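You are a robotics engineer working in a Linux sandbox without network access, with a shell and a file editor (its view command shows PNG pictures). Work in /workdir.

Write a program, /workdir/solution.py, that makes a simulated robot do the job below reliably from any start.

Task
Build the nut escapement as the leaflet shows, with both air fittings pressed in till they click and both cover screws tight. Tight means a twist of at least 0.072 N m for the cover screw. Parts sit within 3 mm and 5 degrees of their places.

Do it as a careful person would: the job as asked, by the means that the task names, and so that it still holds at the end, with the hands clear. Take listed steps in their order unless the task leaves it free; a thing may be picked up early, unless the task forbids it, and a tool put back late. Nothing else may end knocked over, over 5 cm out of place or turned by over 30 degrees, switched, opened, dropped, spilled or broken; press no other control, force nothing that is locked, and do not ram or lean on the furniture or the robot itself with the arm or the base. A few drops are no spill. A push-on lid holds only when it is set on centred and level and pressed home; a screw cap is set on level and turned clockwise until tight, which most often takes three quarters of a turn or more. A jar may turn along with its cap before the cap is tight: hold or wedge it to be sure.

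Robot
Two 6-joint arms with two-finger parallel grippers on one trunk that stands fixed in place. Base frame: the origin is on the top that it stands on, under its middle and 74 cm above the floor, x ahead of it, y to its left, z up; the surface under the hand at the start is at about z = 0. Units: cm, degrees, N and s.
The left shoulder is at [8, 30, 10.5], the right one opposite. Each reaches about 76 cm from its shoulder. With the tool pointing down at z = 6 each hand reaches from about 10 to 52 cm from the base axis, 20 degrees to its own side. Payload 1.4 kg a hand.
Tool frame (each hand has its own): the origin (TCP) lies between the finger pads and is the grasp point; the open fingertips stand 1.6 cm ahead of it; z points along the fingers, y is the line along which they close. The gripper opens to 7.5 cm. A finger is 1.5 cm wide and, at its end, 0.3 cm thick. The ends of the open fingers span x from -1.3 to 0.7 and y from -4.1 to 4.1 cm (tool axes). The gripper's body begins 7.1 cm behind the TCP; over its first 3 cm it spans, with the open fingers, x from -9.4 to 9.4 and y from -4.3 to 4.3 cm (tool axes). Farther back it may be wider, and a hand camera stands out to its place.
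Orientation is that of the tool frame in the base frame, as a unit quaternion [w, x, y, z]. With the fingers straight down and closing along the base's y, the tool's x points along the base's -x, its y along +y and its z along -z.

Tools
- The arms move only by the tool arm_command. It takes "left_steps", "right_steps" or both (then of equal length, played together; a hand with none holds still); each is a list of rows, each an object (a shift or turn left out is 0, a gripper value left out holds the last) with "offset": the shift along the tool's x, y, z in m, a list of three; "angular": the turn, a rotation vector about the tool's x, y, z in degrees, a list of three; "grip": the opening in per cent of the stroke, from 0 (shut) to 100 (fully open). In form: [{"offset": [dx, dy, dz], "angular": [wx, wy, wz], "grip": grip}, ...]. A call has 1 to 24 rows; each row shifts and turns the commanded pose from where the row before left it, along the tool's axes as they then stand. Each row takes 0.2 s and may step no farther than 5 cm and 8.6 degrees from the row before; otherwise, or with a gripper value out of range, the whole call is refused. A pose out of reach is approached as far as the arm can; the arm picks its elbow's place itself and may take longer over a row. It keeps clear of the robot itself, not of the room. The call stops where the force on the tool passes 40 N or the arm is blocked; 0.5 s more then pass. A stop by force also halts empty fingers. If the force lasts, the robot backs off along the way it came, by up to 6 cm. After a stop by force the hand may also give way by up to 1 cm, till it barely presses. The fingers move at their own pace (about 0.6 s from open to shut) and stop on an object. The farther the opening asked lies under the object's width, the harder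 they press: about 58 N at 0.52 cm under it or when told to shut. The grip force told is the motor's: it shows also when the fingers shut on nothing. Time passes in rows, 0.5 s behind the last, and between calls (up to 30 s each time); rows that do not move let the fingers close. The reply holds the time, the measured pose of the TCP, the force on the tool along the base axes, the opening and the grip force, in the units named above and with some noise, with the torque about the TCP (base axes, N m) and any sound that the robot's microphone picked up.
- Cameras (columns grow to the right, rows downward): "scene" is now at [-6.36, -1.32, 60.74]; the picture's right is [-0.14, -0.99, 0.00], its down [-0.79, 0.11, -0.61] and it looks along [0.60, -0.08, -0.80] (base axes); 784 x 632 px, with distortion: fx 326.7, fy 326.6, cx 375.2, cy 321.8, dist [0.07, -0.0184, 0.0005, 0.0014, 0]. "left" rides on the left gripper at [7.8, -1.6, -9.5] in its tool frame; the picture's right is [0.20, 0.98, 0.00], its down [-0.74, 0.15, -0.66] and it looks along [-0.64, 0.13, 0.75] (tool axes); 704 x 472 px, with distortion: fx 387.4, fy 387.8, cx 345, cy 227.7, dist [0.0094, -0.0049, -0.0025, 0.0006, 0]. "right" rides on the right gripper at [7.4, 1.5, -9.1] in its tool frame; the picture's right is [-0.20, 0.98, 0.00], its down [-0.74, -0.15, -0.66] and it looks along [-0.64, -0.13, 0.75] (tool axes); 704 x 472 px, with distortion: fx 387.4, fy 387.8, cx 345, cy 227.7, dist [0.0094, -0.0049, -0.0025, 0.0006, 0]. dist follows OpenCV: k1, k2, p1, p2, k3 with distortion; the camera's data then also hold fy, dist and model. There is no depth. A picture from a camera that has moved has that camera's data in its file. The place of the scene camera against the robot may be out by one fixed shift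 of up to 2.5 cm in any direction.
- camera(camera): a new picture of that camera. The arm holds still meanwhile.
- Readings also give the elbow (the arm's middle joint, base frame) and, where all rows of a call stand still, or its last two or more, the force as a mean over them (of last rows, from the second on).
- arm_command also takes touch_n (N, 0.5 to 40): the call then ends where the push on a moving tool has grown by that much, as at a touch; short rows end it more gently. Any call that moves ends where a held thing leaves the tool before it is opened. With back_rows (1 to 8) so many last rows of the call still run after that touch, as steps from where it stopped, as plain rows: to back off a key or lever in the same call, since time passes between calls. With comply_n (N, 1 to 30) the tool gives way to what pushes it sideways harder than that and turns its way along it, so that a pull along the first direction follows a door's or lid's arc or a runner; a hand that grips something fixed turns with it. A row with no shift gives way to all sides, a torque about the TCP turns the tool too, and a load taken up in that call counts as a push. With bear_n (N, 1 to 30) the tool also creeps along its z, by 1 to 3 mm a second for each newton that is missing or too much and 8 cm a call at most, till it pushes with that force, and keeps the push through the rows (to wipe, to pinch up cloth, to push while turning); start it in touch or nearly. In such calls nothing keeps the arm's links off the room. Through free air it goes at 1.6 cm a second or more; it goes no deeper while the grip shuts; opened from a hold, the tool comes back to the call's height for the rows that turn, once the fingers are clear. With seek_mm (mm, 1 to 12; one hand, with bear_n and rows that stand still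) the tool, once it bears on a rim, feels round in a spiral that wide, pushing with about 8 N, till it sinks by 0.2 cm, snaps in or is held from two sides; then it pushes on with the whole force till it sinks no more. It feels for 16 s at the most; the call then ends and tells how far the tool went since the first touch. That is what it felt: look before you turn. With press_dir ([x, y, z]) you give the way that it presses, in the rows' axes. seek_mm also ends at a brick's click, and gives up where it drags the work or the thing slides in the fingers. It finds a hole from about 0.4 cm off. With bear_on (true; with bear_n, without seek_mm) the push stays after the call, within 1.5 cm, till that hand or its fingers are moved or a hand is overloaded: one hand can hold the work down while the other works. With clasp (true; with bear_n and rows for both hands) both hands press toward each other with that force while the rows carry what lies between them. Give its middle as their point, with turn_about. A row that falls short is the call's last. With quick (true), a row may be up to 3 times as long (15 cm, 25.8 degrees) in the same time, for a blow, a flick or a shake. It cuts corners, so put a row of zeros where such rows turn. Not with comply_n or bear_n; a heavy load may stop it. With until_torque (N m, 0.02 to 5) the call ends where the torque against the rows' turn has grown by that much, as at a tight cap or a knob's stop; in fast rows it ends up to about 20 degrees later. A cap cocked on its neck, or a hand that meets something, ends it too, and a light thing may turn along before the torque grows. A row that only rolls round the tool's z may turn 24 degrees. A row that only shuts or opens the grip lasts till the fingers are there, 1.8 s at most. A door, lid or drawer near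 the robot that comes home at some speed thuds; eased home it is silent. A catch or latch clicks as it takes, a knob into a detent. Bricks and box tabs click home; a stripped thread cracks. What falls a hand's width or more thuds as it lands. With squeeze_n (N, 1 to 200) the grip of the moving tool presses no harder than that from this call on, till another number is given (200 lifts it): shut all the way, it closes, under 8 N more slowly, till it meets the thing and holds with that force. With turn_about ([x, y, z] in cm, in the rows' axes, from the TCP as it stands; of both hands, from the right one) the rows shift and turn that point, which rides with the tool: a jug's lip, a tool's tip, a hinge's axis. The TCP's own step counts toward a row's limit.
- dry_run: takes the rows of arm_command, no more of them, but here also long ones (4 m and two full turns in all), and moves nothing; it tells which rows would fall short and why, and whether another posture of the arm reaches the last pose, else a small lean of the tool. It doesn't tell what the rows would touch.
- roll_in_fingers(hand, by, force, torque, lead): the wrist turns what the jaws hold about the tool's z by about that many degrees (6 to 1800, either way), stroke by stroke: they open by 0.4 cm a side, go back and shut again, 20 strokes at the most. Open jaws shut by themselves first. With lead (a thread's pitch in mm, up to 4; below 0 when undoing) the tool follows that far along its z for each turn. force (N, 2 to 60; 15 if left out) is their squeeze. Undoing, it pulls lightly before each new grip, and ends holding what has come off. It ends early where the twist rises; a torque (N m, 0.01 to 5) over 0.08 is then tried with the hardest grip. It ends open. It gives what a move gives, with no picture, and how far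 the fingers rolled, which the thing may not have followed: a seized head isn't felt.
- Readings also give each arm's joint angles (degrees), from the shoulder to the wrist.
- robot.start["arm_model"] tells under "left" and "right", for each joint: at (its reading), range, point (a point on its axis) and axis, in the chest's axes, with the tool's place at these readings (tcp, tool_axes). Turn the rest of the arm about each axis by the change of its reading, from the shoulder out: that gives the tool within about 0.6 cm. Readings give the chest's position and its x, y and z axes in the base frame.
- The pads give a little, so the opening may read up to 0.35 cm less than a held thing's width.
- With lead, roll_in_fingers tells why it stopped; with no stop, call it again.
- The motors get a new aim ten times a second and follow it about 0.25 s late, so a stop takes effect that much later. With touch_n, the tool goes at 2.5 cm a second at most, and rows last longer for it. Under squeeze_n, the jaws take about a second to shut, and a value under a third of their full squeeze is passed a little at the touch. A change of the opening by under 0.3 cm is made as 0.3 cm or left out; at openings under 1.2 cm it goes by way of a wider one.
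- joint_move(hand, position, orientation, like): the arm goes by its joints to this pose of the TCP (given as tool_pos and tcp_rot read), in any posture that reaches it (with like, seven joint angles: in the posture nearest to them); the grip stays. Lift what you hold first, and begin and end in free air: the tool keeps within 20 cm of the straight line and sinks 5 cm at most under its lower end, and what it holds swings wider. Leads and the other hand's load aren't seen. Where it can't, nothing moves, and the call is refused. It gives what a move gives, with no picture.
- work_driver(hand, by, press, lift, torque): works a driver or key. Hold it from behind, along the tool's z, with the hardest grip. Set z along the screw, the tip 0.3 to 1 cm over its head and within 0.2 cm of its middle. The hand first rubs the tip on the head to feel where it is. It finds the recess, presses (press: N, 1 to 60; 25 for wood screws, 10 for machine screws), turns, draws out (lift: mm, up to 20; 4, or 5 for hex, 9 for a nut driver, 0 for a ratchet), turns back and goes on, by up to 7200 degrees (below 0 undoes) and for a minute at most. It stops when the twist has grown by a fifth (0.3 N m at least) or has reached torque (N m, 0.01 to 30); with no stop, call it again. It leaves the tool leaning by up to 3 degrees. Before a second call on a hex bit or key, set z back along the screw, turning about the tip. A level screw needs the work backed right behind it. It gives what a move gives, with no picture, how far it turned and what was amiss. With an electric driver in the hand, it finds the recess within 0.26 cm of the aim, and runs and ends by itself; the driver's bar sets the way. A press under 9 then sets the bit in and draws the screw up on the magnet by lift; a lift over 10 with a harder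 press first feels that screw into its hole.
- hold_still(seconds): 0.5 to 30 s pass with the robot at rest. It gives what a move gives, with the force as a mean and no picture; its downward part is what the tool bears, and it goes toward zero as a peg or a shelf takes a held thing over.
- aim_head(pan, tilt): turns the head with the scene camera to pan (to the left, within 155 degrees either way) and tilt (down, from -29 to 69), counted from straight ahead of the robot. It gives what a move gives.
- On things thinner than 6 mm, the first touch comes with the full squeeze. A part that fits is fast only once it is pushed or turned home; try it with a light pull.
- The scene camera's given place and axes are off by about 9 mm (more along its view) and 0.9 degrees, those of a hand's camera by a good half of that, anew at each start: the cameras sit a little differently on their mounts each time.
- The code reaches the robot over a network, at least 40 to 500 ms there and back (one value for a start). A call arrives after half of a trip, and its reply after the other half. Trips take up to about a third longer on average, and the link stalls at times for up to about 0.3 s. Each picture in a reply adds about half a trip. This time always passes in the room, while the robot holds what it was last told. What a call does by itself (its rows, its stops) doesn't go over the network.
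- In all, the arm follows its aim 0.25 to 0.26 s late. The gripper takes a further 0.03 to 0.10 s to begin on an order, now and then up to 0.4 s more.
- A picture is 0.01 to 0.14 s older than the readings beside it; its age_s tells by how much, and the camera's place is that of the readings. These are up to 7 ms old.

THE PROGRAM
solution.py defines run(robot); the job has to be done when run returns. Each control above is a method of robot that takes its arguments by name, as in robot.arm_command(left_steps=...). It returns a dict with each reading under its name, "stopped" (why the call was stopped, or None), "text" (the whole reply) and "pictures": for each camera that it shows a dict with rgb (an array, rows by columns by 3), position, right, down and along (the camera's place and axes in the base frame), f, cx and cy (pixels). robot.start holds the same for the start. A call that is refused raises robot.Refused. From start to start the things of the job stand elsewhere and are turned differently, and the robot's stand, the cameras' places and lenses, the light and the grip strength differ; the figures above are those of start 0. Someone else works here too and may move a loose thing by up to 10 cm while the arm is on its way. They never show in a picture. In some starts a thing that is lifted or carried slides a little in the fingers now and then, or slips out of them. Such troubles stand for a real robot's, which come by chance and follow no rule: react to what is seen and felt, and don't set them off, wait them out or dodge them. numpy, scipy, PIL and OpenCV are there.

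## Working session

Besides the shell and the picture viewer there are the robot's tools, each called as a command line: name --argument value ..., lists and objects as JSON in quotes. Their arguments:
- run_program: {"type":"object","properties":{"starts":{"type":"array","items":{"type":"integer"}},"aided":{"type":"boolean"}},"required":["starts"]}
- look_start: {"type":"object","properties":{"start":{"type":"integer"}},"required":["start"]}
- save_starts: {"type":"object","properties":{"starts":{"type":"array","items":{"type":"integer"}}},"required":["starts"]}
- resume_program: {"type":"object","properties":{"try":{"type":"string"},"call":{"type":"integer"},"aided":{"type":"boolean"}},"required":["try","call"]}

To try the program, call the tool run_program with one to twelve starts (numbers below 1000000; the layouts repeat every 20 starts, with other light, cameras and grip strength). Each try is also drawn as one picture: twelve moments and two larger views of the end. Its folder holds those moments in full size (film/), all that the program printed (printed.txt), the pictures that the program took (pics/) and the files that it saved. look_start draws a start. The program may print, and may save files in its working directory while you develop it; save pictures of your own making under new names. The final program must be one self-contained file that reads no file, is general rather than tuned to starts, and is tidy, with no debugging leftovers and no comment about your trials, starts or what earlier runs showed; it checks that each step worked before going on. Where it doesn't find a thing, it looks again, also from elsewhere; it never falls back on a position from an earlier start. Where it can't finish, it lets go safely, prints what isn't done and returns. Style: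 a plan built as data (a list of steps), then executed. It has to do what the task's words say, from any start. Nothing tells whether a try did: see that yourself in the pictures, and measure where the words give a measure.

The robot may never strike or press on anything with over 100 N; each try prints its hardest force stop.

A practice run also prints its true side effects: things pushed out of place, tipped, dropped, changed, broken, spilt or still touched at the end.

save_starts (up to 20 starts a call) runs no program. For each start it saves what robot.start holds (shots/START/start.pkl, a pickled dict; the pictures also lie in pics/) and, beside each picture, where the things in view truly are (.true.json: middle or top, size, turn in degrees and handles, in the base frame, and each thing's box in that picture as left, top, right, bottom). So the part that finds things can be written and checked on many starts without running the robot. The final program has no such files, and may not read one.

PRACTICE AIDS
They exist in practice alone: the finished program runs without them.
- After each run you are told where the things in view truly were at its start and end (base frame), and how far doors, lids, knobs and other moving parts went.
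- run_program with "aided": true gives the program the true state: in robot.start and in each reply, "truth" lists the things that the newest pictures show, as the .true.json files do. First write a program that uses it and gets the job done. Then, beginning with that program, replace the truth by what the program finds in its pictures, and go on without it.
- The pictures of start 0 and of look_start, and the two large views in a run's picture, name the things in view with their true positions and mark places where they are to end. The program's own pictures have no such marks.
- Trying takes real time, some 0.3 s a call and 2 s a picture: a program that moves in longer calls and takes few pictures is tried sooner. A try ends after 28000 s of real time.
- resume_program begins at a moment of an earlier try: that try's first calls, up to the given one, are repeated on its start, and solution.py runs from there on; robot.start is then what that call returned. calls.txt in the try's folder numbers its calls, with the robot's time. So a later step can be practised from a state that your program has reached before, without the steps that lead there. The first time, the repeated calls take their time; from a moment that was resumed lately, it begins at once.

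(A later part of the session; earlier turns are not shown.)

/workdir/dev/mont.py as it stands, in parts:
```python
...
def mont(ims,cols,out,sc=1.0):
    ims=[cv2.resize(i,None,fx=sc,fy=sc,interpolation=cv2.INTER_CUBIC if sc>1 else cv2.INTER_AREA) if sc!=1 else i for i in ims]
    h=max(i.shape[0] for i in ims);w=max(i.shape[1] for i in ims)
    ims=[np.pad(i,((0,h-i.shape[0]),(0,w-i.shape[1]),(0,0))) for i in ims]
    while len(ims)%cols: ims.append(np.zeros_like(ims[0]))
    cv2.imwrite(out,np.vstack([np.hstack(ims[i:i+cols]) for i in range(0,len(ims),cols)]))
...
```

```bash
cd /workdir/dev; cat f_plan.py; cat h_run.py
```

```text
from e_world import *


# ---------------------------------------------------------------------------
# Room for the hand: ways through the air, viewpoints and grasps
# ---------------------------------------------------------------------------

FINGERTIP = 1.47
PAD = np.array([0.12, 0.0, FINGERTIP - 0.55])
TIP_CORNERS = np.array([(0.72, 0.0, FINGERTIP), (-0.46, 0.0, FINGERTIP)])
TIP_ROOM = 0.1
PICK_GAP, RELEASE_GAP, TURNING_GAP = 1.0, 0.6, 1.8
PARKED = np.array([52.0, -20.0, 118.0, 60.0, 0.0, 0.0])
SHOULDER = Shape().rod((0, 0, 0), (0, 0, 17), 4.6, "dark").box(span(4.8), span(11.3), (0, 0.8), "dark")
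MAST = Shape().rod((-4, 0, 0), (-4, 0, 4), 6.0, "dark").rod((-4, 0, 0), (-5, 0, 60), 3.0, "dark")
WALL = Shape().box((-20, 90), (1, 20), (0, 60), "grey", weight=0)


@functools.lru_cache(maxsize=None)
def hand_points(opening):
    """Points of the hand, and the room that each of them needs."""
    points = np.vstack([np.vstack([block.corners, block.skin(0.25 - 0.11 * block.corners[:, 2].mean())[0]])
                        for block in hand_shape(opening).blocks])
    return points, 0.08 + 0.065 * (FINGERTIP - points[:, 2])


def elbow_room(world, arm, links):
    """Whether the wrist keeps off the wall and the other arm, which is parked."""
    motor, other = wrist_motor(arm.shoulder, links), next(each for each in world.arms if each is not arm)
    return (np.linalg.norm(motor - other.shoulder[:2], axis=-1) > 18.0) & (motor[..., 1] < world.sides[1] - 7.0)


class Room:
    """What stands in the way of one arm."""

    def __init__(self, world, arm):
        self.world, self.arm = world, arm
        self.tall = [(MAST, np.eye(4)), (WALL, shift(y=world.sides[1]))]
        self.tall += [(SHOULDER, shift(*other.shoulder[:2])) for other in world.arms]
        self.things = world.known()
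        self.tall += [(thing.shape, thing.pose) for thing in self.things if thing is world.leaflet]
        self.height = 1.3 + max([5.1] + [thing.top for thing in self.things if thing is not world.leaflet])
        self.height += 0.15 * arm.held.thing.shape.radius if arm.held else 0.0

    def ease(self, tool, opening, moved=None, moved_to=None):
        """How many times the room it needs the hand has, at the fingertips and farther up."""
        local, needs = hand_points(round(opening, 1))
        points = apply(tool, local)
        gaps = points[:, 2].copy()
        for shape, placed in self.tall + [(thing.shape, moved_to if thing is moved else thing.pose)
                                          for thing in self.things]:
            near = np.linalg.norm(points - apply(placed, shape.middle), axis=1) < shape.radius + 3
            if near.any():
                gaps[near] = np.minimum(gaps[near], shape.gap(apply(inverse(placed), points[near])))
        return (gaps / needs).min(), (gaps / needs)[needs > 0.4].min()

    def outline(self):
        """The corners of the hand and of what it holds."""
        corners = hand_shape(round(self.arm.opening, 1)).corners
        held = self.arm.held
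        return np.vstack([corners, apply(held.pose, held.thing.shape.corners)]) if held else corners

    def airy(self, tool, points):
        return all(shape.gap(apply(inverse(where) @ tool, points)).min() > 3.5 for shape, where in self.tall)

    def hover(self, tool):
        """Link angles that hold the tool over all things, as like that pose as the arm and the room allow."""
        corners, points = self.outline(), np.vstack([self.outline(), hand_points(STROKE)[0][::5]])
        outward = unit((tool[:3, 3] - self.arm.shoulder) * (1, 1, 0))
        for back in (0, 2, -2, 4, -4, 7, -7, 10, 15, 20):
            tools = np.array([pose(tool[:3, 3] - back * outward, rotation(np.cross(outward, Z) * lean) @ tool[:3, :3])
                              for lean in range(0, 60, 3)])
            tools[:, 2, 3] += np.maximum(self.height - (tools[:, 2, :3] @ corners.T).min(axis=1) - tools[:, 2, 3], 0)
            links = self.arm.links_for(tools)
            links[:, 5] = np.clip(links[:, 5], JOINT_LOW[5] + 2, JOINT_HIGH[5] - 2)
            for index in np.flatnonzero((joint_margin(links) > 1.5) & elbow_room(self.world, self.arm, links))[:1]:
                if self.airy(tools[index], points):
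                    return links[index]
        return PARKED * (self.arm.outward, 1, 1, 1, 1, 1)

    def way(self, start, goal):
        """Link angles on a way over all things from one hovering pose to another."""
        count = 1 + int(np.abs(goal - start)[:5].max() / 10)
        return [self.hover(self.arm.true_pose(links)) for links in np.linspace(start, goal, count + 1)[1:-1]] + [goal]

    def viewpoint(self, point, distance, roll=0.0, slant=0.0):
        """Link angles from which the camera has the point in view beside the fingers, and how poor that view is."""
        arm, options = self.arm, []
        azimuth = math.degrees(math.atan2(*(point - arm.shoulder)[1::-1]))
        for lean, spin, farther in itertools.product((-20, -10, 0, 10, 20, 30), (0, 35, -35, 70, -70),
                                                     (0.8, 1, 1.25, 1.6, 2)):
            facing = turn(Z, azimuth) @ turn(Y, 180 - lean) @ turn(Z, wrap(roll + spin))
            sight = (facing @ arm.camera)[:3, :3] @ unit((0, -0.17, 1))
            tool = shift(*(point - farther * distance * sight - (facing @ arm.camera)[:3, 3])) @ facing
            links = arm.links_for(tool)
            if joint_margin(links) > 2 and links[2] < 135 and apply(tool, self.outline())[:, 2].min() > self.height:
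                options.append((abs(angle_between(sight, -Z) - slant) / 30 + abs(spin) / 70
                                + 3 * abs(math.log(farther)), len(options), tool))
        for cost, _, tool in sorted(options):
            if self.airy(tool, hand_points(STROKE)[0]) and elbow_room(self.world, arm, arm.links_for(tool)):
                return arm.links_for(tool), cost
        return None, math.inf


class Grip:
    """Where the pads meet a thing, the direction in which they close, the width between them and how the thing
    moves as they do, all in its own frame."""

    def __init__(self, point, axis, width, cost=0.0, settling=UPRIGHT, floor=0.0):
        self.point, self.axis, self.width = np.array(point, float), np.array(axis, float), width
        self.cost, self.settling, self.floor = cost, settling, floor


def round_grips(height, width, cost=0.0):
    return [Grip((0, 0, height), rotation(Z * angle) @ X, width, cost) for angle in range(0, 180, 15)]


def strip_grips(height, width):
    return [Grip((x, 0, height), Y, width, 0.25 * x * x) for x in (0, 2, -2, 4, -4)]


ONTO_EDGE = shift(z=2.55) @ turn(X, 2) @ shift(z=-2.4) @ turn(Z, 30)
GRIPS = {"plate": strip_grips(0.4, 4.8),
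         "rail": strip_grips(0.5, 1.5) + [Grip((x, 0, 0.485), Z, 0.97, 2.0) for x in span(2.0)],
         "cover": strip_grips(0.4, 4.8) + [Grip((2.6, 0, 1.3), axis, 1.88, 4.0, floor=0.77) for axis in (X, Y)],
         "guide": [Grip((0, y, 1.1), X, 2.0, abs(y)) for y in (0, 2, -2)] + [Grip((0, 0, 1.1), Y, 6.0, 1.0)],
         "shuttle": [Grip((0, 0.36, 2.5), X, 2.4), Grip((0, 0.36, 2.75), X, 2.4, 1.0),
                     Grip((0, -2.75, 2.5), X, 2.4, 3.0),
                     Grip((0, 2.3, 0.5), X, 2.4, 3.0), Grip((0, -1.1, 1.9), Y, 4.4, 1.5)],
         "cylinder": [Grip((0, y, 1.7), X, 3.0, 1.5 * abs(y + 0.2)) for y in (-0.2, 1.2, -1.4)]
         + [Grip((x, 0, 1.6), Y, 4.4, 3.0) for x in span(1.4)],
         "sensor": round_grips(4.0, 1.36) + round_grips(2.8, 1.2, 2.5),
         "screw": round_grips(3.65, 0.88),
         "fitting": [Grip((0, 0, height), X, 1.28, 3 * abs(height - 1.6), ONTO_EDGE) for height in (1.6, 1.3, 1.9, 2.1)]
         + [Grip((aside, 0, 1.35), Z, 2.7, 1.0 + abs(aside)) for aside in (0, 0.35, -0.35)]}
TIPS, LEANS = (0, 10, -10, 20, -20, 30, -30, 37, -37, 43, -43, 50, -50), (0, 12, -12, 24, -24)


class Grasp:
    """One arm's hold on a thing: 'tool' is the pose of the tool in the thing's frame, and 'holding' the same once the
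    thing has settled in the fingers. It is 'square' if the pads lie flat."""

    def __init__(self, arm, grip, tool, cost=0.0, square=True):
        self.arm, self.grip, self.tool, self.cost, self.square = arm, grip, tool, cost, square
        self.holding = inverse(grip.settling) @ tool


def grasps_of(thing, arms, placed, grips=None):
    """The grasps on a thing that lies so: its grips, each with the tool tipped and leaning by various angles."""
    up = placed[2, :3] if tilt_of(placed) > 45 else Z
    floor = (thing.shape.corners @ up).min()
    for grip, way, tip, lean in itertools.product(grips or GRIPS[thing.name.split()[-1]], (1, -1), TIPS, LEANS):
        if abs(grip.axis @ up) > 0.52 or lean and (abs(grip.axis @ up) > 0.2 or grip.width * abs(lean) > 60):
            continue
        down = unit(grip.axis * (grip.axis @ up) - up)
        axes = np.array([np.cross(way * grip.axis, down), way * grip.axis, down]).T
        axes = axes @ rotation(X * lean) @ rotation(Y * tip)
        tool = pose(grip.point - axes @ PAD, axes)
        for normal, level in ((up, floor), (Z, grip.floor)):
            lowest = (apply(tool, TIP_CORNERS) @ normal).min() - (grip.width + PICK_GAP) / 2 * abs(axes[:, 1] @ normal)
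            tool[:3, 3] += normal * max(level + TIP_ROOM - lowest, 0.0) * (normal is up or tilt_of(placed) < 45)
        slid = max(apply(inverse(tool), grip.point)[2] - FINGERTIP + 0.1, 0.0)
        if slid < 0.25:
            for arm in arms:
                yield Grasp(arm, grip, tool, grip.cost + (tip / 28) ** 2 + abs(lean) / 3 + 10 * slid, lean == 0)


def clears_table(grasp, placed):
    points, needs = hand_points(round(min(grasp.grip.width + PICK_GAP, STROKE), 1))
    return (apply(placed @ grasp.tool, points)[:, 2] > 0.9 * needs).all()


def toppling(shape, placed):
    """A stance just over the table from which a thing that now lies on its side falls upright."""
    up = placed[2, :3]
    angle = math.degrees(math.atan2((shape.corners @ unit(up * (1, 1, 0))).max(), shape.middle[2])) - 15.0
    return raised(lying(shape, turn(unit(np.cross(up, Z)), angle)), 0.5)


def circling(point, yaws):
    """Tool poses that point straight down, with the middle of the fingertips at that point."""
    return np.array([flat(*point, yaw) @ turn(Y, 180) @ shift(-PAD[0], 0, -FINGERTIP) for yaw in yaws])


class Planner:
    """Chooses grasps and spots. 'failed' lists the arms and link angles at which something went wrong, and 'barred'
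    those at which the robot would meet itself. 'reluctance' grows each time that the thing in hand is put down."""

    def __init__(self, world):
        self.world, self.failed, self.barred, self.reluctance = world, [], [], 0.0

    def rooms(self):
        return {arm: Room(self.world, arm) for arm in self.world.arms}

    def strain(self, arm, tools, rise=2.5):
        """What the joint limits and earlier failures cost at these tool poses and when lifting from them."""
        links = arm.links_for(tools)
        margin = np.minimum(joint_margin(links), joint_margin(arm.links_for(raised(tools, rise))) + 2.0)
        costs = 8.0 / np.maximum(margin, 1.0) + 10.0 * np.maximum(3.5 - margin, 0)
        costs = costs + np.maximum(links[..., 2] - 128, 0) / 8
        costs = costs + sum(4.0 * (np.abs(links - other).max(axis=-1) < 14)
                            for each, other in self.failed if each is arm)
        for other in (other for each, other in self.barred if each is arm):
            margin = margin * (np.abs(links - other).max(axis=-1) > 5)
        return np.where((margin > 1.0) & (tools[..., 2, 2] < -0.5) & elbow_room(self.world, arm, links),
                        costs, math.inf)

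    def within_reach(self, thing, placed, grips=None):
        """The grasps on a thing placed so and their costs, the cheapest first."""
        options = []
        for arm in self.world.arms:
            grasps = list(grasps_of(thing, [arm], placed, grips))
            costs = self.strain(arm, placed @ np.array([grasp.tool for grasp in grasps]).reshape(-1, 4, 4))
            options += [(grasp.cost + cost, grasp) for cost, grasp in zip(costs, grasps) if cost < math.inf]
        return sorted(options, key=lambda option: option[0])

    def crowding(self, room, thing, grasp, placed, gap, settled=False):
        tool = placed @ (grasp.holding if settled else grasp.tool)
        tips, body = room.ease(tool, min(grasp.grip.width + gap, STROKE), thing, placed)
        return 2.0 / body + 30.0 * max(1.0 - tips, 0.0) if tips > 0.6 else math.inf

    def pick_crowding(self, room, thing, grasp, placed):
        roomy = self.crowding(room, thing, grasp, placed, PICK_GAP)
        return roomy if roomy < 2.0 else min(roomy, 2.0 + self.crowding(room, thing, grasp, placed, RELEASE_GAP))

    def seat_cost(self, room, thing, grasp, seats, rise):
        """The cost of the best of the seats for that grasp, and its index. A slim thing is hard to aim if it is held
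        from the side or seen from its end."""
        tools = seats @ grasp.holding
        sight = (tools @ grasp.arm.camera)[:, 2, 2]
        costs = self.strain(grasp.arm, tools, rise) + 6.0 * np.maximum(sight + 0.6, 0)
        if thing.period <= 60 and thing.stands:
            slant = angle_between((grasp.holding @ grasp.arm.camera)[:3, 3] - thing.shape.middle, Z)
            costs += 40.0 * (tools[:, 2, 2] > -0.85) + 40.0 * (tools[:, 2, 2] > -0.58) + 0.25 * max(30.0 - slant, 0.0)
        options = [(costs[index] + self.crowding(room, thing, grasp, seats[index], RELEASE_GAP, True), index)
                   for index in np.argsort(costs)[:14] if costs[index] < math.inf]
        return min(options, key=lambda option: option[0], default=(math.inf, 0))

    def next_move(self, thing, seats, rise):
        """A grasp and where it takes the thing: to one of the seats, or to a spot on the table that leads there."""
        rooms, placed = self.rooms(), thing.guess()
        starts, best = [], (math.inf, None, None)
        for cost, grasp in self.within_reach(thing, placed):
            if cost > best[0] or len(starts) > 150:
                break
            cost += self.pick_crowding(rooms[grasp.arm], thing, grasp, placed)
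            starts += [(cost, grasp)] * bool(cost < math.inf)
            if grasp.square and cost < best[0]:
                more, index = self.seat_cost(rooms[grasp.arm], thing, grasp, seats, rise)
                best = min(best, (cost + more, grasp, seats[index]), key=lambda move: move[0])
        if best[0] > 7.0 + self.reluctance:
            staged = self.staging(thing, placed, sorted(starts, key=lambda start: start[0]), seats, rise)
            if staged[0] + self.reluctance < best[0]:
                return staged[1], staged[2], False
        return best[1], best[2], True

    def better_hold(self, arm, seats, rise):
        """A spot on the table for the held thing, if its hold no longer suits its seats and a new one may."""
        held, grasp = arm.held, arm.held.grasp(arm)
        cost = self.seat_cost(Room(self.world, arm), held.thing, grasp, seats, rise)[0] - self.reluctance
        if held.swung or held.failures > 1:
            return self.way_back(arm)
        if cost < 8.0:
            return None
        staged = self.staging(held.thing, arm.true_pose() @ inverse(grasp.tool), [(0.0, grasp)], seats, rise)
        return staged[2] if staged[0] < cost + 4.0 else self.way_back(arm) if cost == math.inf else None

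    def open_spots(self, thing):
        """Poses at all yaws on the bare table, and the room that each spot leaves about the thing."""
        space = cv2.distanceTransform(np.pad(self.world.bare, 1).astype(np.uint8), cv2.DIST_L2, 5)
        space = space[1:-1:2, 1:-1:2] - thing.shape.radius
        free = (space > 2) & (TABLE[::2, ::2, 0] > 15)
        return np.array([[flat(*spot, yaw) for yaw in range(0, 360, 20)]
                         for spot in TABLE[::2, ::2][free]]), space[free]

    def way_back(self, arm):
        """Where the held thing can be left: where it came from or, for a screw, where it has room to fall over."""
        poses, space = self.open_spots(arm.held.thing)
        if arm.held.thing not in self.world.screws or not len(poses):
            return arm.held.origin
        far = np.abs(np.linalg.norm(poses[..., :2, 3] - arm.shoulder[:2], axis=-1) - 28.0)
        costs = self.strain(arm, poses @ inverse(arm.held.pose)) + 30.0 / space[:, None] + far / 5
        return poses[np.unravel_index(costs.argmin(), costs.shape)]

    def from_above(self, thing, grips, spent):
        """The grasp on a standing thing that can press hardest on it; it closes another way than the spent ones."""
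        rooms, placed, options = self.rooms(), thing.pose, []
        for cost, grasp in self.within_reach(thing, placed, grips):
            if grasp.cost < 0.6:
                arm, links = grasp.arm, grasp.arm.links_for(placed @ grasp.tool)
                levers = joint_effects(arm.shoulder, links, apply(tool_pose(arm.shoulder, links), PAD))[2]
                repeated = sum(4 * (axis @ placed[:3, :3] @ grasp.grip.axis) ** 2 for axis in spent)
                cost += 3 * norm(levers / STIFFNESS) + repeated
                options.append((cost, len(options), grasp))
        return next((grasp for _, _, grasp in sorted(options)
                     if self.crowding(rooms[grasp.arm], thing, grasp, placed, PICK_GAP) < math.inf), None)

    def stroke(self, point):
        """The arm and the tool's yaws for the longest clockwise stroke about a screw's head at that point."""
        yaws = np.arange(360, -200, -8)
        tools, options = circling(point + 0.5 * Z, yaws), []
        for arm in self.world.arms:
            room, links = Room(self.world, arm), arm.links_for(tools)
            margins = np.minimum(joint_margin(links), joint_margin(arm.links_for(raised(tools, 2.5))) + 3)
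            margins *= elbow_room(self.world, arm, links)
            margins *= [margin > 5 and room.ease(tool, TURNING_GAP)[0] > 1 for margin, tool in zip(margins, tools)]
            options += [(count + margins[first:first + count].min() / 5, arm, yaws[first:first + count])
                        for first in range(45) for count in (25, 19, 13, 7) if margins[first:first + count].min() > 5]
        return max(options, default=(0, None, None), key=lambda option: option[0])[1:]

    def staging(self, thing, placed, starts, seats, rise):
        """The cost, first grasp and spot for taking a thing to its seat by way of the table, as it lies or stood up."""
        rooms, best = self.rooms(), (math.inf, None, None)
        spot_poses, space = self.open_spots(thing)
        alike = int(np.argmax([stance[2, :3] @ placed[2, :3] for stance in thing.stable]))
        ways = [(thing.stable[index],) * 2 for index in {0, alike}]
        ways += [(toppling(thing.shape, placed), UPRIGHT)] if alike and thing.period > 60 else []
        for way in ways if len(space) else []:
            release, rest = (shift(*(-apply(stance, thing.shape.middle) * (1, 1, 0))) @ stance for stance in way)
            usable = [(cost, grasp) for cost, grasp in starts if (release @ grasp.tool)[2, 2] < -0.6
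                      and clears_table(grasp, release)][:10]
            ends = [(grasp.cost + self.seat_cost(rooms[grasp.arm], thing, grasp, seats, rise)[0], grasp)
                    for grasp in grasps_of(thing, self.world.arms, rest)
                    if usable and grasp.square and grasp.cost < 5 and clears_table(grasp, rest)]
            ends = sorted((end for end in ends if end[0] < math.inf), key=lambda end: end[0])[:8]
            if not ends:
                continue
            stages = [(usable, spot_poses @ release), (ends, spot_poses @ rest)]
            first, second = tables = [np.array([cost + self.strain(grasp.arm, poses @ grasp.tool)
                                                for cost, grasp in options])
                                      for options, poses in stages]
            costs = 5.0 / space[:, None] + np.linalg.norm(spot_poses[..., :3, 3] - placed[:3, 3], axis=-1) / 40
            costs = costs + first.min(axis=0) + sum(np.roll(second.min(axis=0), off, axis=1) for off in (-1, 0, 1)) / 3
            for index in zip(*np.unravel_index(np.argsort(costs, axis=None)[:300], costs.shape)):
                if costs[index] + 1.0 < best[0]:
                    chosen = [(options[table[:, index[0], index[1]].argmin()][1], poses[index])
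                              for (options, poses), table in zip(stages, tables)]
                    crowding = sum(self.crowding(rooms[grasp.arm], thing, grasp, where, PICK_GAP)
                                   for grasp, where in chosen)
                    best = min(best, (costs[index] + crowding, *chosen[0]), key=lambda move: move[0])
        return best
from g_work import *


# ---------------------------------------------------------------------------
# The plan
# ---------------------------------------------------------------------------

class Step:
    """'seat' is the thing's place on its host (the base, if none is named), and 'entry' how far above that it first
    meets pins or a hole. 'slack' is how exactly it is to be aimed, and 'aside' how far off the seat."""

    def __init__(self, skill, thing, seat=None, entry=0.0, slack=0.0, host=None, aside=(0, 0, 0), lean=0.0, drop=0.0):
        self.skill, self.thing, self.seat, self.entry, self.slack = skill, thing, seat, entry, slack
        self.host, self.aside, self.lean, self.drop = host, np.array(aside, float), lean, drop


PLAN = [Step(Worker.survey, "base"),
        Step(Worker.put_on, "plate", (-2.75, -3.25, 1.8), 2.5, 0.05),
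        Step(Worker.put_on, "first rail", (-2.75, -4.9, 2.6), 1.7, 0.05),
        Step(Worker.put_on, "second rail", (-2.75, -1.6, 2.6), 1.7, 0.05),
        Step(Worker.put_on, "guide", (6.8, -2.45, 1.8), 1.4, 0.05),
        Step(Worker.slide_in, "shuttle", (4.5, -2.0, 1.8), 1.8, 0.035, aside=(0.04, 0.3, 0)),
        Step(Worker.put_on, "cylinder", (4.5, 4.75, 1.8), 1.2, 0.05),
        Step(Worker.press_in, "first fitting", (0, -1.3, 2.0), 0.8, 0.06, host="cylinder", lean=11.0),
        Step(Worker.press_in, "second fitting", (0, 1.3, 2.0), 0.8, 0.06, host="cylinder", lean=11.0),
        Step(Worker.put_on, "cover", (-2.75, -3.25, 3.6), 0.85, 0.05, aside=(-0.06, 0, 0)),
        Step(Worker.screw_in, "first screw", (0, -1.65, -2.25), 3.05, 0.035, host="cover", drop=0.5),
        Step(Worker.screw_in, "second screw", (0, 1.65, -2.25), 3.05, 0.035, host="cover", drop=0.5),
        Step(Worker.put_on, "sensor", (2.6, 0, 0.1), 1.7, 0.035, host="cover")]
ATTEMPTS = 7


def carry_out(worker, step):
    worker.begin()
    spent = 0
    while spent < ATTEMPTS:
        try:
            if spent:
                worker.recover(step)
            step.skill(worker, step)
            return True
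        except Setback as setback:
            spent += setback.attempts
            print(f"Setback: {setback}.")
    return False


def run(robot):
    worker = Worker(robot)
    left = list(itertools.dropwhile(lambda step: carry_out(worker, step), PLAN))
    worker.finish()
    print("Not done: " + ", ".join(step.thing for step in left) + "." if left else "The escapement is built.")
```

```bash
cd /workdir; ls runs/037_start131/pics | tr '\n' ' ' | sed 's/\.json//g' | head -c 3000; echo; head -5 runs/037_start131/calls.txt; cat dev/mont.py | head -40; cat dev/st.py; cat dev/x_debug.py | head -80
```

```text
000_left 000_left.png 000_right 000_right.png 000_scene 000_scene.png 003_left 003_left.png 005_left 005_left.png 009_right 009_right.png 011_right 011_right.png 012_scene 012_scene.png 015_left 015_left.png 017_left 017_left.png 020_left 020_left.png 027_right 027_right.png 030_right 030_right.png 032_right 032_right.png 037_left 037_left.png 043_right 043_right.png 048_left 048_left.png 053_left 053_left.png 071_left 071_left.png 073_left 073_left.png 078_left 078_left.png 089_left 089_left.png 094_left 094_left.png 111_left 111_left.png 113_left 113_left.png 118_left 118_left.png 130_left 130_left.png 139_left 139_left.png 141_left 141_left.png 150_left 150_left.png 152_left 152_left.png 156_left 156_left.png 171_left 171_left.png 177_left 177_left.png 186_left 186_left.png 188_left 188_left.png 198_right 198_right.png 212_right 212_right.png 215_right 215_right.png 229_right 229_right.png 234_left 234_left.png 238_left 238_left.png 249_left 249_left.png 257_left 257_left.png 282_left 282_left.png 284_left 284_left.png 309_left 309_left.png 313_right 313_right.png 317_right 317_right.png 327_right 327_right.png 336_right 336_right.png 364_right 364_right.png 371_right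 371_right.png 377_right 377_right.png 385_right 385_right.png 388_right 388_right.png 389_right 389_right.png 390_right 390_right.png 391_right 391_right.png 393_scene 393_scene.png 395_left 395_left.png 398_scene 398_scene.png 401_right 401_right.png 405_scene 405_scene.png 407_left 407_left.png 411_right 411_right.png 413_right 413_right.png 415_right 415_right.png 420_left 420_left.png 423_left 423_left.png 426_right 426_right.png 428_right 428_right.png 431_left 431_left.png 433_left 433_left.png 438_right 438_right.png 440_right 440_right.png 443_left 443_left.png 445_left 445_left.png 450_right 450_right.png 451_right 451_right.png 452_right 452_right.png 454_scene 454_scene.png 457_right 457_right.png 461_scene 461_scene.png 463_right 463_right.png 466_scene 466_scene.png 468_left 468_left.png 472_right 472_right.png 474_right 474_right.png 476_right 476_right.png 480_left 480_left.png 484_left 484_left.png 487_right 487_right.png 489_right 489_right.png 492_left 492_left.png 495_right 495_right.png 498_left 498_left.png 502_right 502_right.png 505_left 505_left.png 507_left 507_left.png 511_right 511_right.png 515_left 515_left.png 519_right 519_right.png 522_left 522_left.png 524_left 524_left.png 528_left 528_left.png 531_right 531_right.png 534_left 534_left.png 537_scene 537_scene.png 540_right 540_right.png 544_scene 544_scene.png 546_right 546_right.png 549_scene 549_scene.png 551_left 551_left.png 555_right 555_right.png 557_right 557_right.png 559_right 559_right.png 563_left 563_left.png 567_right 567_right.png 571_left 571_left.png 574_right 574_right.png 576_right 576_right.png 580_left 580_left.png 582_left 582_left.png 584_left 584_left.png 587_right 587_right.png 590_left 590_left.png 592_left 592_left.png 595_left 595_left.png 
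1 0.9 s joint_move
2 2.3 s arm_command
3 2.3 s camera
4 4.5 s arm_command
5 4.6 s camera
import sys,pickle,cv2,numpy as np
def mont(ims,cols,out,sc=1.0):
    ims=[cv2.resize(i,None,fx=sc,fy=sc,interpolation=cv2.INTER_CUBIC if sc>1 else cv2.INTER_AREA) if sc!=1 else i for i in ims]
    h=max(i.shape[0] for i in ims);w=max(i.shape[1] for i in ims)
    ims=[np.pad(i,((0,h-i.shape[0]),(0,w-i.shape[1]),(0,0))) for i in ims]
    while len(ims)%cols: ims.append(np.zeros_like(ims[0]))
    cv2.imwrite(out,np.vstack([np.hstack(ims[i:i+cols]) for i in range(0,len(ims),cols)]))
if __name__=='__main__':
    log=pickle.load(open(sys.argv[1],'rb'))
    idx=[int(v) for v in sys.argv[2].split(',')];cols=int(sys.argv[3]);sc=float(sys.argv[4])
    crop=[int(v) for v in sys.argv[5].split(',')] if len(sys.argv)>5 else None
    ims=[]
    for i in idx:
        tag,cam,r=log[i];im=r['pictures'][cam]['rgb'][:,:,::-1].copy()
        if crop: im=im[crop[1]:crop[3],crop[0]:crop[2]].copy()
        if cam!='scene': im=cv2.rotate(im,cv2.ROTATE_180)
        cv2.putText(im,str(i),(3,14),0,.5,(0,255,255),1);ims.append(im)
    mont(ims,cols,'/workdir/tmp/a.png',sc)
from dbg import *
from h_run import *
class Rob:
    def __init__(s,start): s.start=start
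_start=pickle.load(open('/workdir/shots/0/start.pkl','rb'))
def state(run,n):
    """worker, shot as they were just after look n"""
    d=pickle.load(open(glob.glob(f'/workdir/runs/{run}*')[0]+f'/s{n:03d}.pkl','rb'));s=d['state']
    k=Worker(Rob(_start));w=k.world
    w.errors.values,w.errors.spread,w.base_anchor,w.mats,w.bare=s['values'],s['spread'],s['anchor'],s['mats'],s['bare']
    for n_,(p,st,ob,c,ls,*lf) in s['things'].items():
        t=w.things[n_];t.pose,t.stance,t.on_base,t.confirmed,t.last_spot=p,st,ob,c,ls;t.lifted=bool(lf and lf[0]) or ob is not None
    for a,(q,pl,op,cam,h,sh) in zip(w.arms,s['arms']):
        a.joints,a.play,a.opening,a.camera,a.shoulder=q,pl,op,cam,sh;a.aim=q.copy();a.reading=tool_pose(sh,q)
        if h:
            g=Grip((0,0,0),X,1);g.__dict__.update(h[3]);a.held=Held(w.things[h[0]],g,h[1]);a.held.settled=h[2]
    pic=dict(d['pic']);pic['rgb']=cv2.imdecode(pic['rgb'],1)
    arm={'left':w.arms[0],'right':w.arms[1]}.get(d['cam'])
    return k,Shot(pic,w.mats[d['cam']],w.errors,w.arms,arm)
import pickle,time,traceback,warnings
np.set_printoptions(suppress=True,linewidth=220,precision=2)
Arm.force=property(lambda a:np.array(a.reply[a.side+'_wrist_force']))
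LOG=open('log.txt','w');DBG={'n':0,'items':[],'shot':None,'w':None}
def log(*a):
    w=DBG['w'];t=max(x.reply['time'] for x in w.arms) if w else 0
    print('%6.1f #%d'%(t,DBG['n']),*a,file=LOG,flush=True)
def _flush():
    sh=DBG['shot']
    if sh is None: return
    im=cv2.resize(sh.picture.rgb[:,:,::-1],None,fx=2,fy=2,interpolation=cv2.INTER_CUBIC)
    for k,(view,T) in enumerate(DBG['items']):
        for u in view.edges(T)[2]:
            c=(u+.5)*2-.5;cv2.circle(im,(int(c[0]*16),int(c[1]*16)),12,[(0,255,0),(255,0,255),(0,255,255),(255,255,0)][k%4],-1,cv2.LINE_AA,4)
    if sh.arm: im=cv2.rotate(im,cv2.ROTATE_180)
    cv2.putText(im,str(DBG['n']),(5,28),0,1,(0,255,255),2);cv2.imwrite('o%03d.jpg'%DBG['n'],im,[1,88]);DBG['items']=[];DBG['shot']=None
def wrapm(cls,name,before=None,after=None):
    f=getattr(cls,name)
    def g(self,*a,**k):
        if before: before(self,*a,**k)
        r=f(self,*a,**k)
        if after: after(r,self,*a,**k)
        return r
    setattr(cls,name,g)
def _state(w):
    return dict(values=w.errors.values.copy(),spread=w.errors.spread.copy(),anchor=w.base_anchor,mats=w.mats,bare=w.bare.copy(),
        things={n:(t.pose,t.stance,t.on_base,t.confirmed,t.last_spot,t.lifted) for n,t in w.things.items()},
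        arms=[(a.joints.copy(),a.play,a.opening,a.camera,a.held and (a.held.thing.name,a.held.pose,a.held.settled,a.held.grip.__dict__),a.shoulder) for a in w.arms])
def _look(r,self,arm=None):
    _flush();DBG['n']+=1;DBG['shot']=r;p=r.picture
    d=dict(rgb=cv2.imencode('.png',p.rgb)[1],f=p.focal[0],fy=p.focal[1],cx=p.centre[0],cy=p.centre[1],dist=p.lens,position=r.stated[:3,3],right=r.stated[:3,0],down=r.stated[:3,1],along=r.stated[:3,2])
    pickle.dump(dict(pic=d,cam=arm.side if arm else 'scene',state=_state(self.world)),open('s%03d.pkl'%DBG['n'],'wb'))
wrapm(Worker,'look',after=_look)
def fs(s): return 'sup %.2f in %.2f out %.2f vis %.2f'%(s.match.support,s.inner,s.outer,s.match.in_sight)
def _acc(r,self,th,s):
    if s.shot is DBG['shot']: DBG['items'].append((s.view,s.match.seen))
    log('  seen',th.name,th.middle,'yaw %.0f tilt %.0f'%(yaw_of(th.pose),tilt_of(th.pose)),fs(s),'loose'*(s.stance is None),'unsure'*bool(s.near and not th.sure))
wrapm(World,'accept',after=_acc)
def _base(r,self,s):
    DBG['items'].append((s.view,s.match.seen));log('  base',s.change,fs(s),'n',s.match.count,'sd',np.sqrt(np.diag(s.match.spread))[:3].round(3).tolist())
wrapm(World,'take_base',after=_base)
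wrapm(Thing,'forget',before=lambda self:traceback.extract_stack()[-3].name in('sits','close_on') or log('  forget',self.name))
def _screw(arm,thing):
    c=thing.middle;t=sorted([t for t in arm.reply.get('truth') or () if t['name']=='cover screw'],key=lambda t:norm(c-t['centre']))[:1]
    return [(t['centre'][2],t['yaw']) for t in t]
DBG['screw']=_screw
wrapm(World,'shows',after=lambda r,self,shot,th,seat,*a:th in self.screws and log('  shows',r[0],r[1] is not None and twist_of(inverse(seat)@r[1])))
def tru(th,P,w):
    key=th.name.split()[-1];T=[t for t in DBG.get('truth') or () if t['name'].split()[-1]==key]
    if not T: return ''
    c=apply(P,th.shape.middle);t=min(T,key=lambda t:norm(c-t['centre']));b=w.base.pose
    k=[t for t in DBG['truth0'] if t['name']=='escapement base'];bt=flat(*(k[0]['centre'][:2] if k else b[:2,3]),yaw=k[0]['yaw'] if k else -90)
    return 'true err %s tilt %.1f/%d'%((apply(inverse(b),c)-apply(inverse(bt),t['centre'])).round(2),tilt_of(P),t['tilt'])
def _meas(r,self,shot):
    DBG['items'].append((r[0],r[1].seen));o=self.__dict__.setdefault('_first',self.settled);c=shift(*-PAD)
    log('  held',self.thing.name,twist_of(c@self.pose@inverse(c@o)),'sup %.2f n %d'%(r[1].support,r[1].count),'open',shot.arm.opening,tru(self.thing,shot.arm.true_pose()@self.pose,DBG['w']))
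wrapm(Held,'measure',after=_meas)
def _sits(r,self,shot,th,seats):
    if th.pose is None: return log('SITS',th.name,r)
    T=inverse(shot.camera())@th.pose;v=self.view(shot,th,th.pose);DBG['items'].append((v,T));seat=max(seats,key=lambda e:np.trace(e[:3,:3].T@th.pose[:3,:3]))
    log('SITS',th.name,r,twist_of(inverse(seat)@th.pose),'sup %.2f'%fit([v],T,T,FIXED*.01,1).support)
wrapm(World,'sits',after=_sits)
def _fitted(r,self,shot,th):
    DBG['items'].append((self.view(shot,th,th.pose),inverse(shot.camera())@th.pose));log('  host',th.name,twist_of(th.on_base))
wrapm(World,'locate_fitted',after=_fitted)
def _call(r,self,control,**k):
    DBG['calls']=DBG.get('calls',0)+1
    DBG.setdefault('moves',[]).append((self.side,r['time'],self.aim.copy(),self.joints.copy(),self.held and self.held.thing.name,len(k.get(self.side+'_steps',())),self.force,self.opening))
    extra=[l for l in r['text'].split('\n') if l and not l.startswith(('left','right','chest','head pan','time','stopped','stops so'))]
    if r['stopped'] or control not in('arm_command','joint_move') or extra: log('  CALL',control,r['stopped'],'|',extra)
wrapm(Arm,'call',after=_call)
wrapm(Arm,'trim',before=lambda self,*a:DBG.update(c0=DBG.get('calls',0)),after=lambda r,self,g,p,t,n=5:log('  trim',bool(r),DBG['calls']-DBG['c0'],self.miss(g,p),*(('bias',self.lag[:,0],'fr',self.lag[:,1]) if not r else ())))
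wrapm(Worker,'height_over',after=lambda r,self,arm,seat:DBG.get('hc')!=DBG['calls'] and not DBG.update(hc=DBG['calls']) and log('  height %.2f'%r,'off',twist_of(inverse(seat)@arm.true_pose()@arm.held.pose),'lag',arm.aim-arm.joints,'F',arm.force))
def _nm(r,self,th,*a): log('  plan',th.name,r[0] and (r[0].arm.side,r[0].grip.point,'tilt %.0f'%tilt_of(th.pose@r[0].tool@turn(X,180)),r[0].arm.links_for(th.pose@r[0].tool).round()),r[2],None if r[2] else r[1][:3,3])
wrapm(Planner,'next_move',after=_nm)
wrapm(Worker,'feel_rim',before=lambda self,a,*k:DBG.update(hp=a.held.pose),after=lambda r,self,a,*k:log('  feel',(a.held.pose-DBG['hp'])[:3,3]))
for _n in('put_on','slide_in','close_on','set_down','enter','let_go','recover','sweep','press_in','screw_in','straighten','tighten'):
    if hasattr(Worker,_n): wrapm(Worker,_n,before=lambda self,*a,_n=_n,**k:log(_n.upper()))
wrapm(Worker,'close_on',after=lambda r,self,th,g:log('  closed',r,g.arm.opening,g.grip.width))
wrapm(Arm,'meets_robot',after=lambda r,self,T:r and log('  BARRED'))
```

```bash
cd /workdir; cat > tmp/mp.py <<'E'
import sys,cv2,glob,numpy as np
sys.path.insert(0,'/workdir/dev')
from mont import mont
run=sys.argv[1];ims=[]
for n in sys.argv[2].split(','):
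    f=glob.glob(f'/workdir/runs/{run}/pics/{int(n):03d}_*.png')[0];im=cv2.imread(f)
    if 'scene' not in f: im=cv2.rotate(im,cv2.ROTATE_180)
    cv2.putText(im,f.split('/')[-1][:-4],(3,18),0,.6,(0,255,255),2);ims.append(im)
mont(ims,int(sys.argv[3]),'/workdir/tmp/a.png',float(sys.argv[4]))
E
python3 tmp/mp.py 037_start131 12,385,388,389,393,401 3 0.85; cat runs/037_start131/pics/388_right.json; sed -n 345,400p runs/037_start131/calls.txt | tr '\n' ';'
```

```text
{"position": [6.39, -26.07, 23.21], "right": [-0.5094, 0.86, -0.0318], "down": [0.711, 0.4414, 0.5474], "along": [0.4848, 0.2562, -0.8363], "f": 387.4, "cx": 345.0, "cy": 227.7, "fy": 387.8, "dist": [0.0094, -0.0049, -0.0025, 0.0006, 0], "model": "radial", "age_s": 0.098}345 534.8 s arm_command;346 535.9 s arm_command;347 536.0 s camera;348 537.6 s arm_command;349 540.4 s arm_command;350 540.5 s camera;351 540.9 s camera;352 541.2 s camera;353 541.5 s camera;354 546.5 s arm_command;355 546.6 s camera;356 558.3 s arm_command;357 558.4 s camera;358 564.9 s arm_command;359 566.1 s aim_head;360 566.2 s camera;361 572.8 s arm_command;362 574.0 s arm_command;363 574.0 s camera;364 580.4 s arm_command;365 581.6 s arm_command;366 583.3 s aim_head;367 583.4 s camera;368 588.8 s arm_command;369 588.8 s camera;370 593.4 s arm_command;371 598.8 s arm_command;372 600.3 s arm_command;373 600.4 s camera;374 604.3 s arm_command;375 604.4 s camera;376 606.2 s arm_command;377 606.3 s camera;378 611.5 s arm_command;379 617.0 s arm_command;380 617.7 s arm_command;381 617.8 s camera;382 623.6 s arm_command;383 624.8 s arm_command;384 624.8 s camera;385 626.8 s arm_command;386 631.6 s arm_command;387 631.7 s camera;388 634.0 s arm_command;389 634.1 s camera;390 638.9 s arm_command;391 642.1 s arm_command;392 642.1 s camera;393 645.5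 s arm_command;394 645.6 s camera;395 648.7 s arm_command;396 654.1 s arm_command;397 654.9 s arm_command;398 654.9 s camera;399 658.6 s arm_command;400 658.7 s camera;
```

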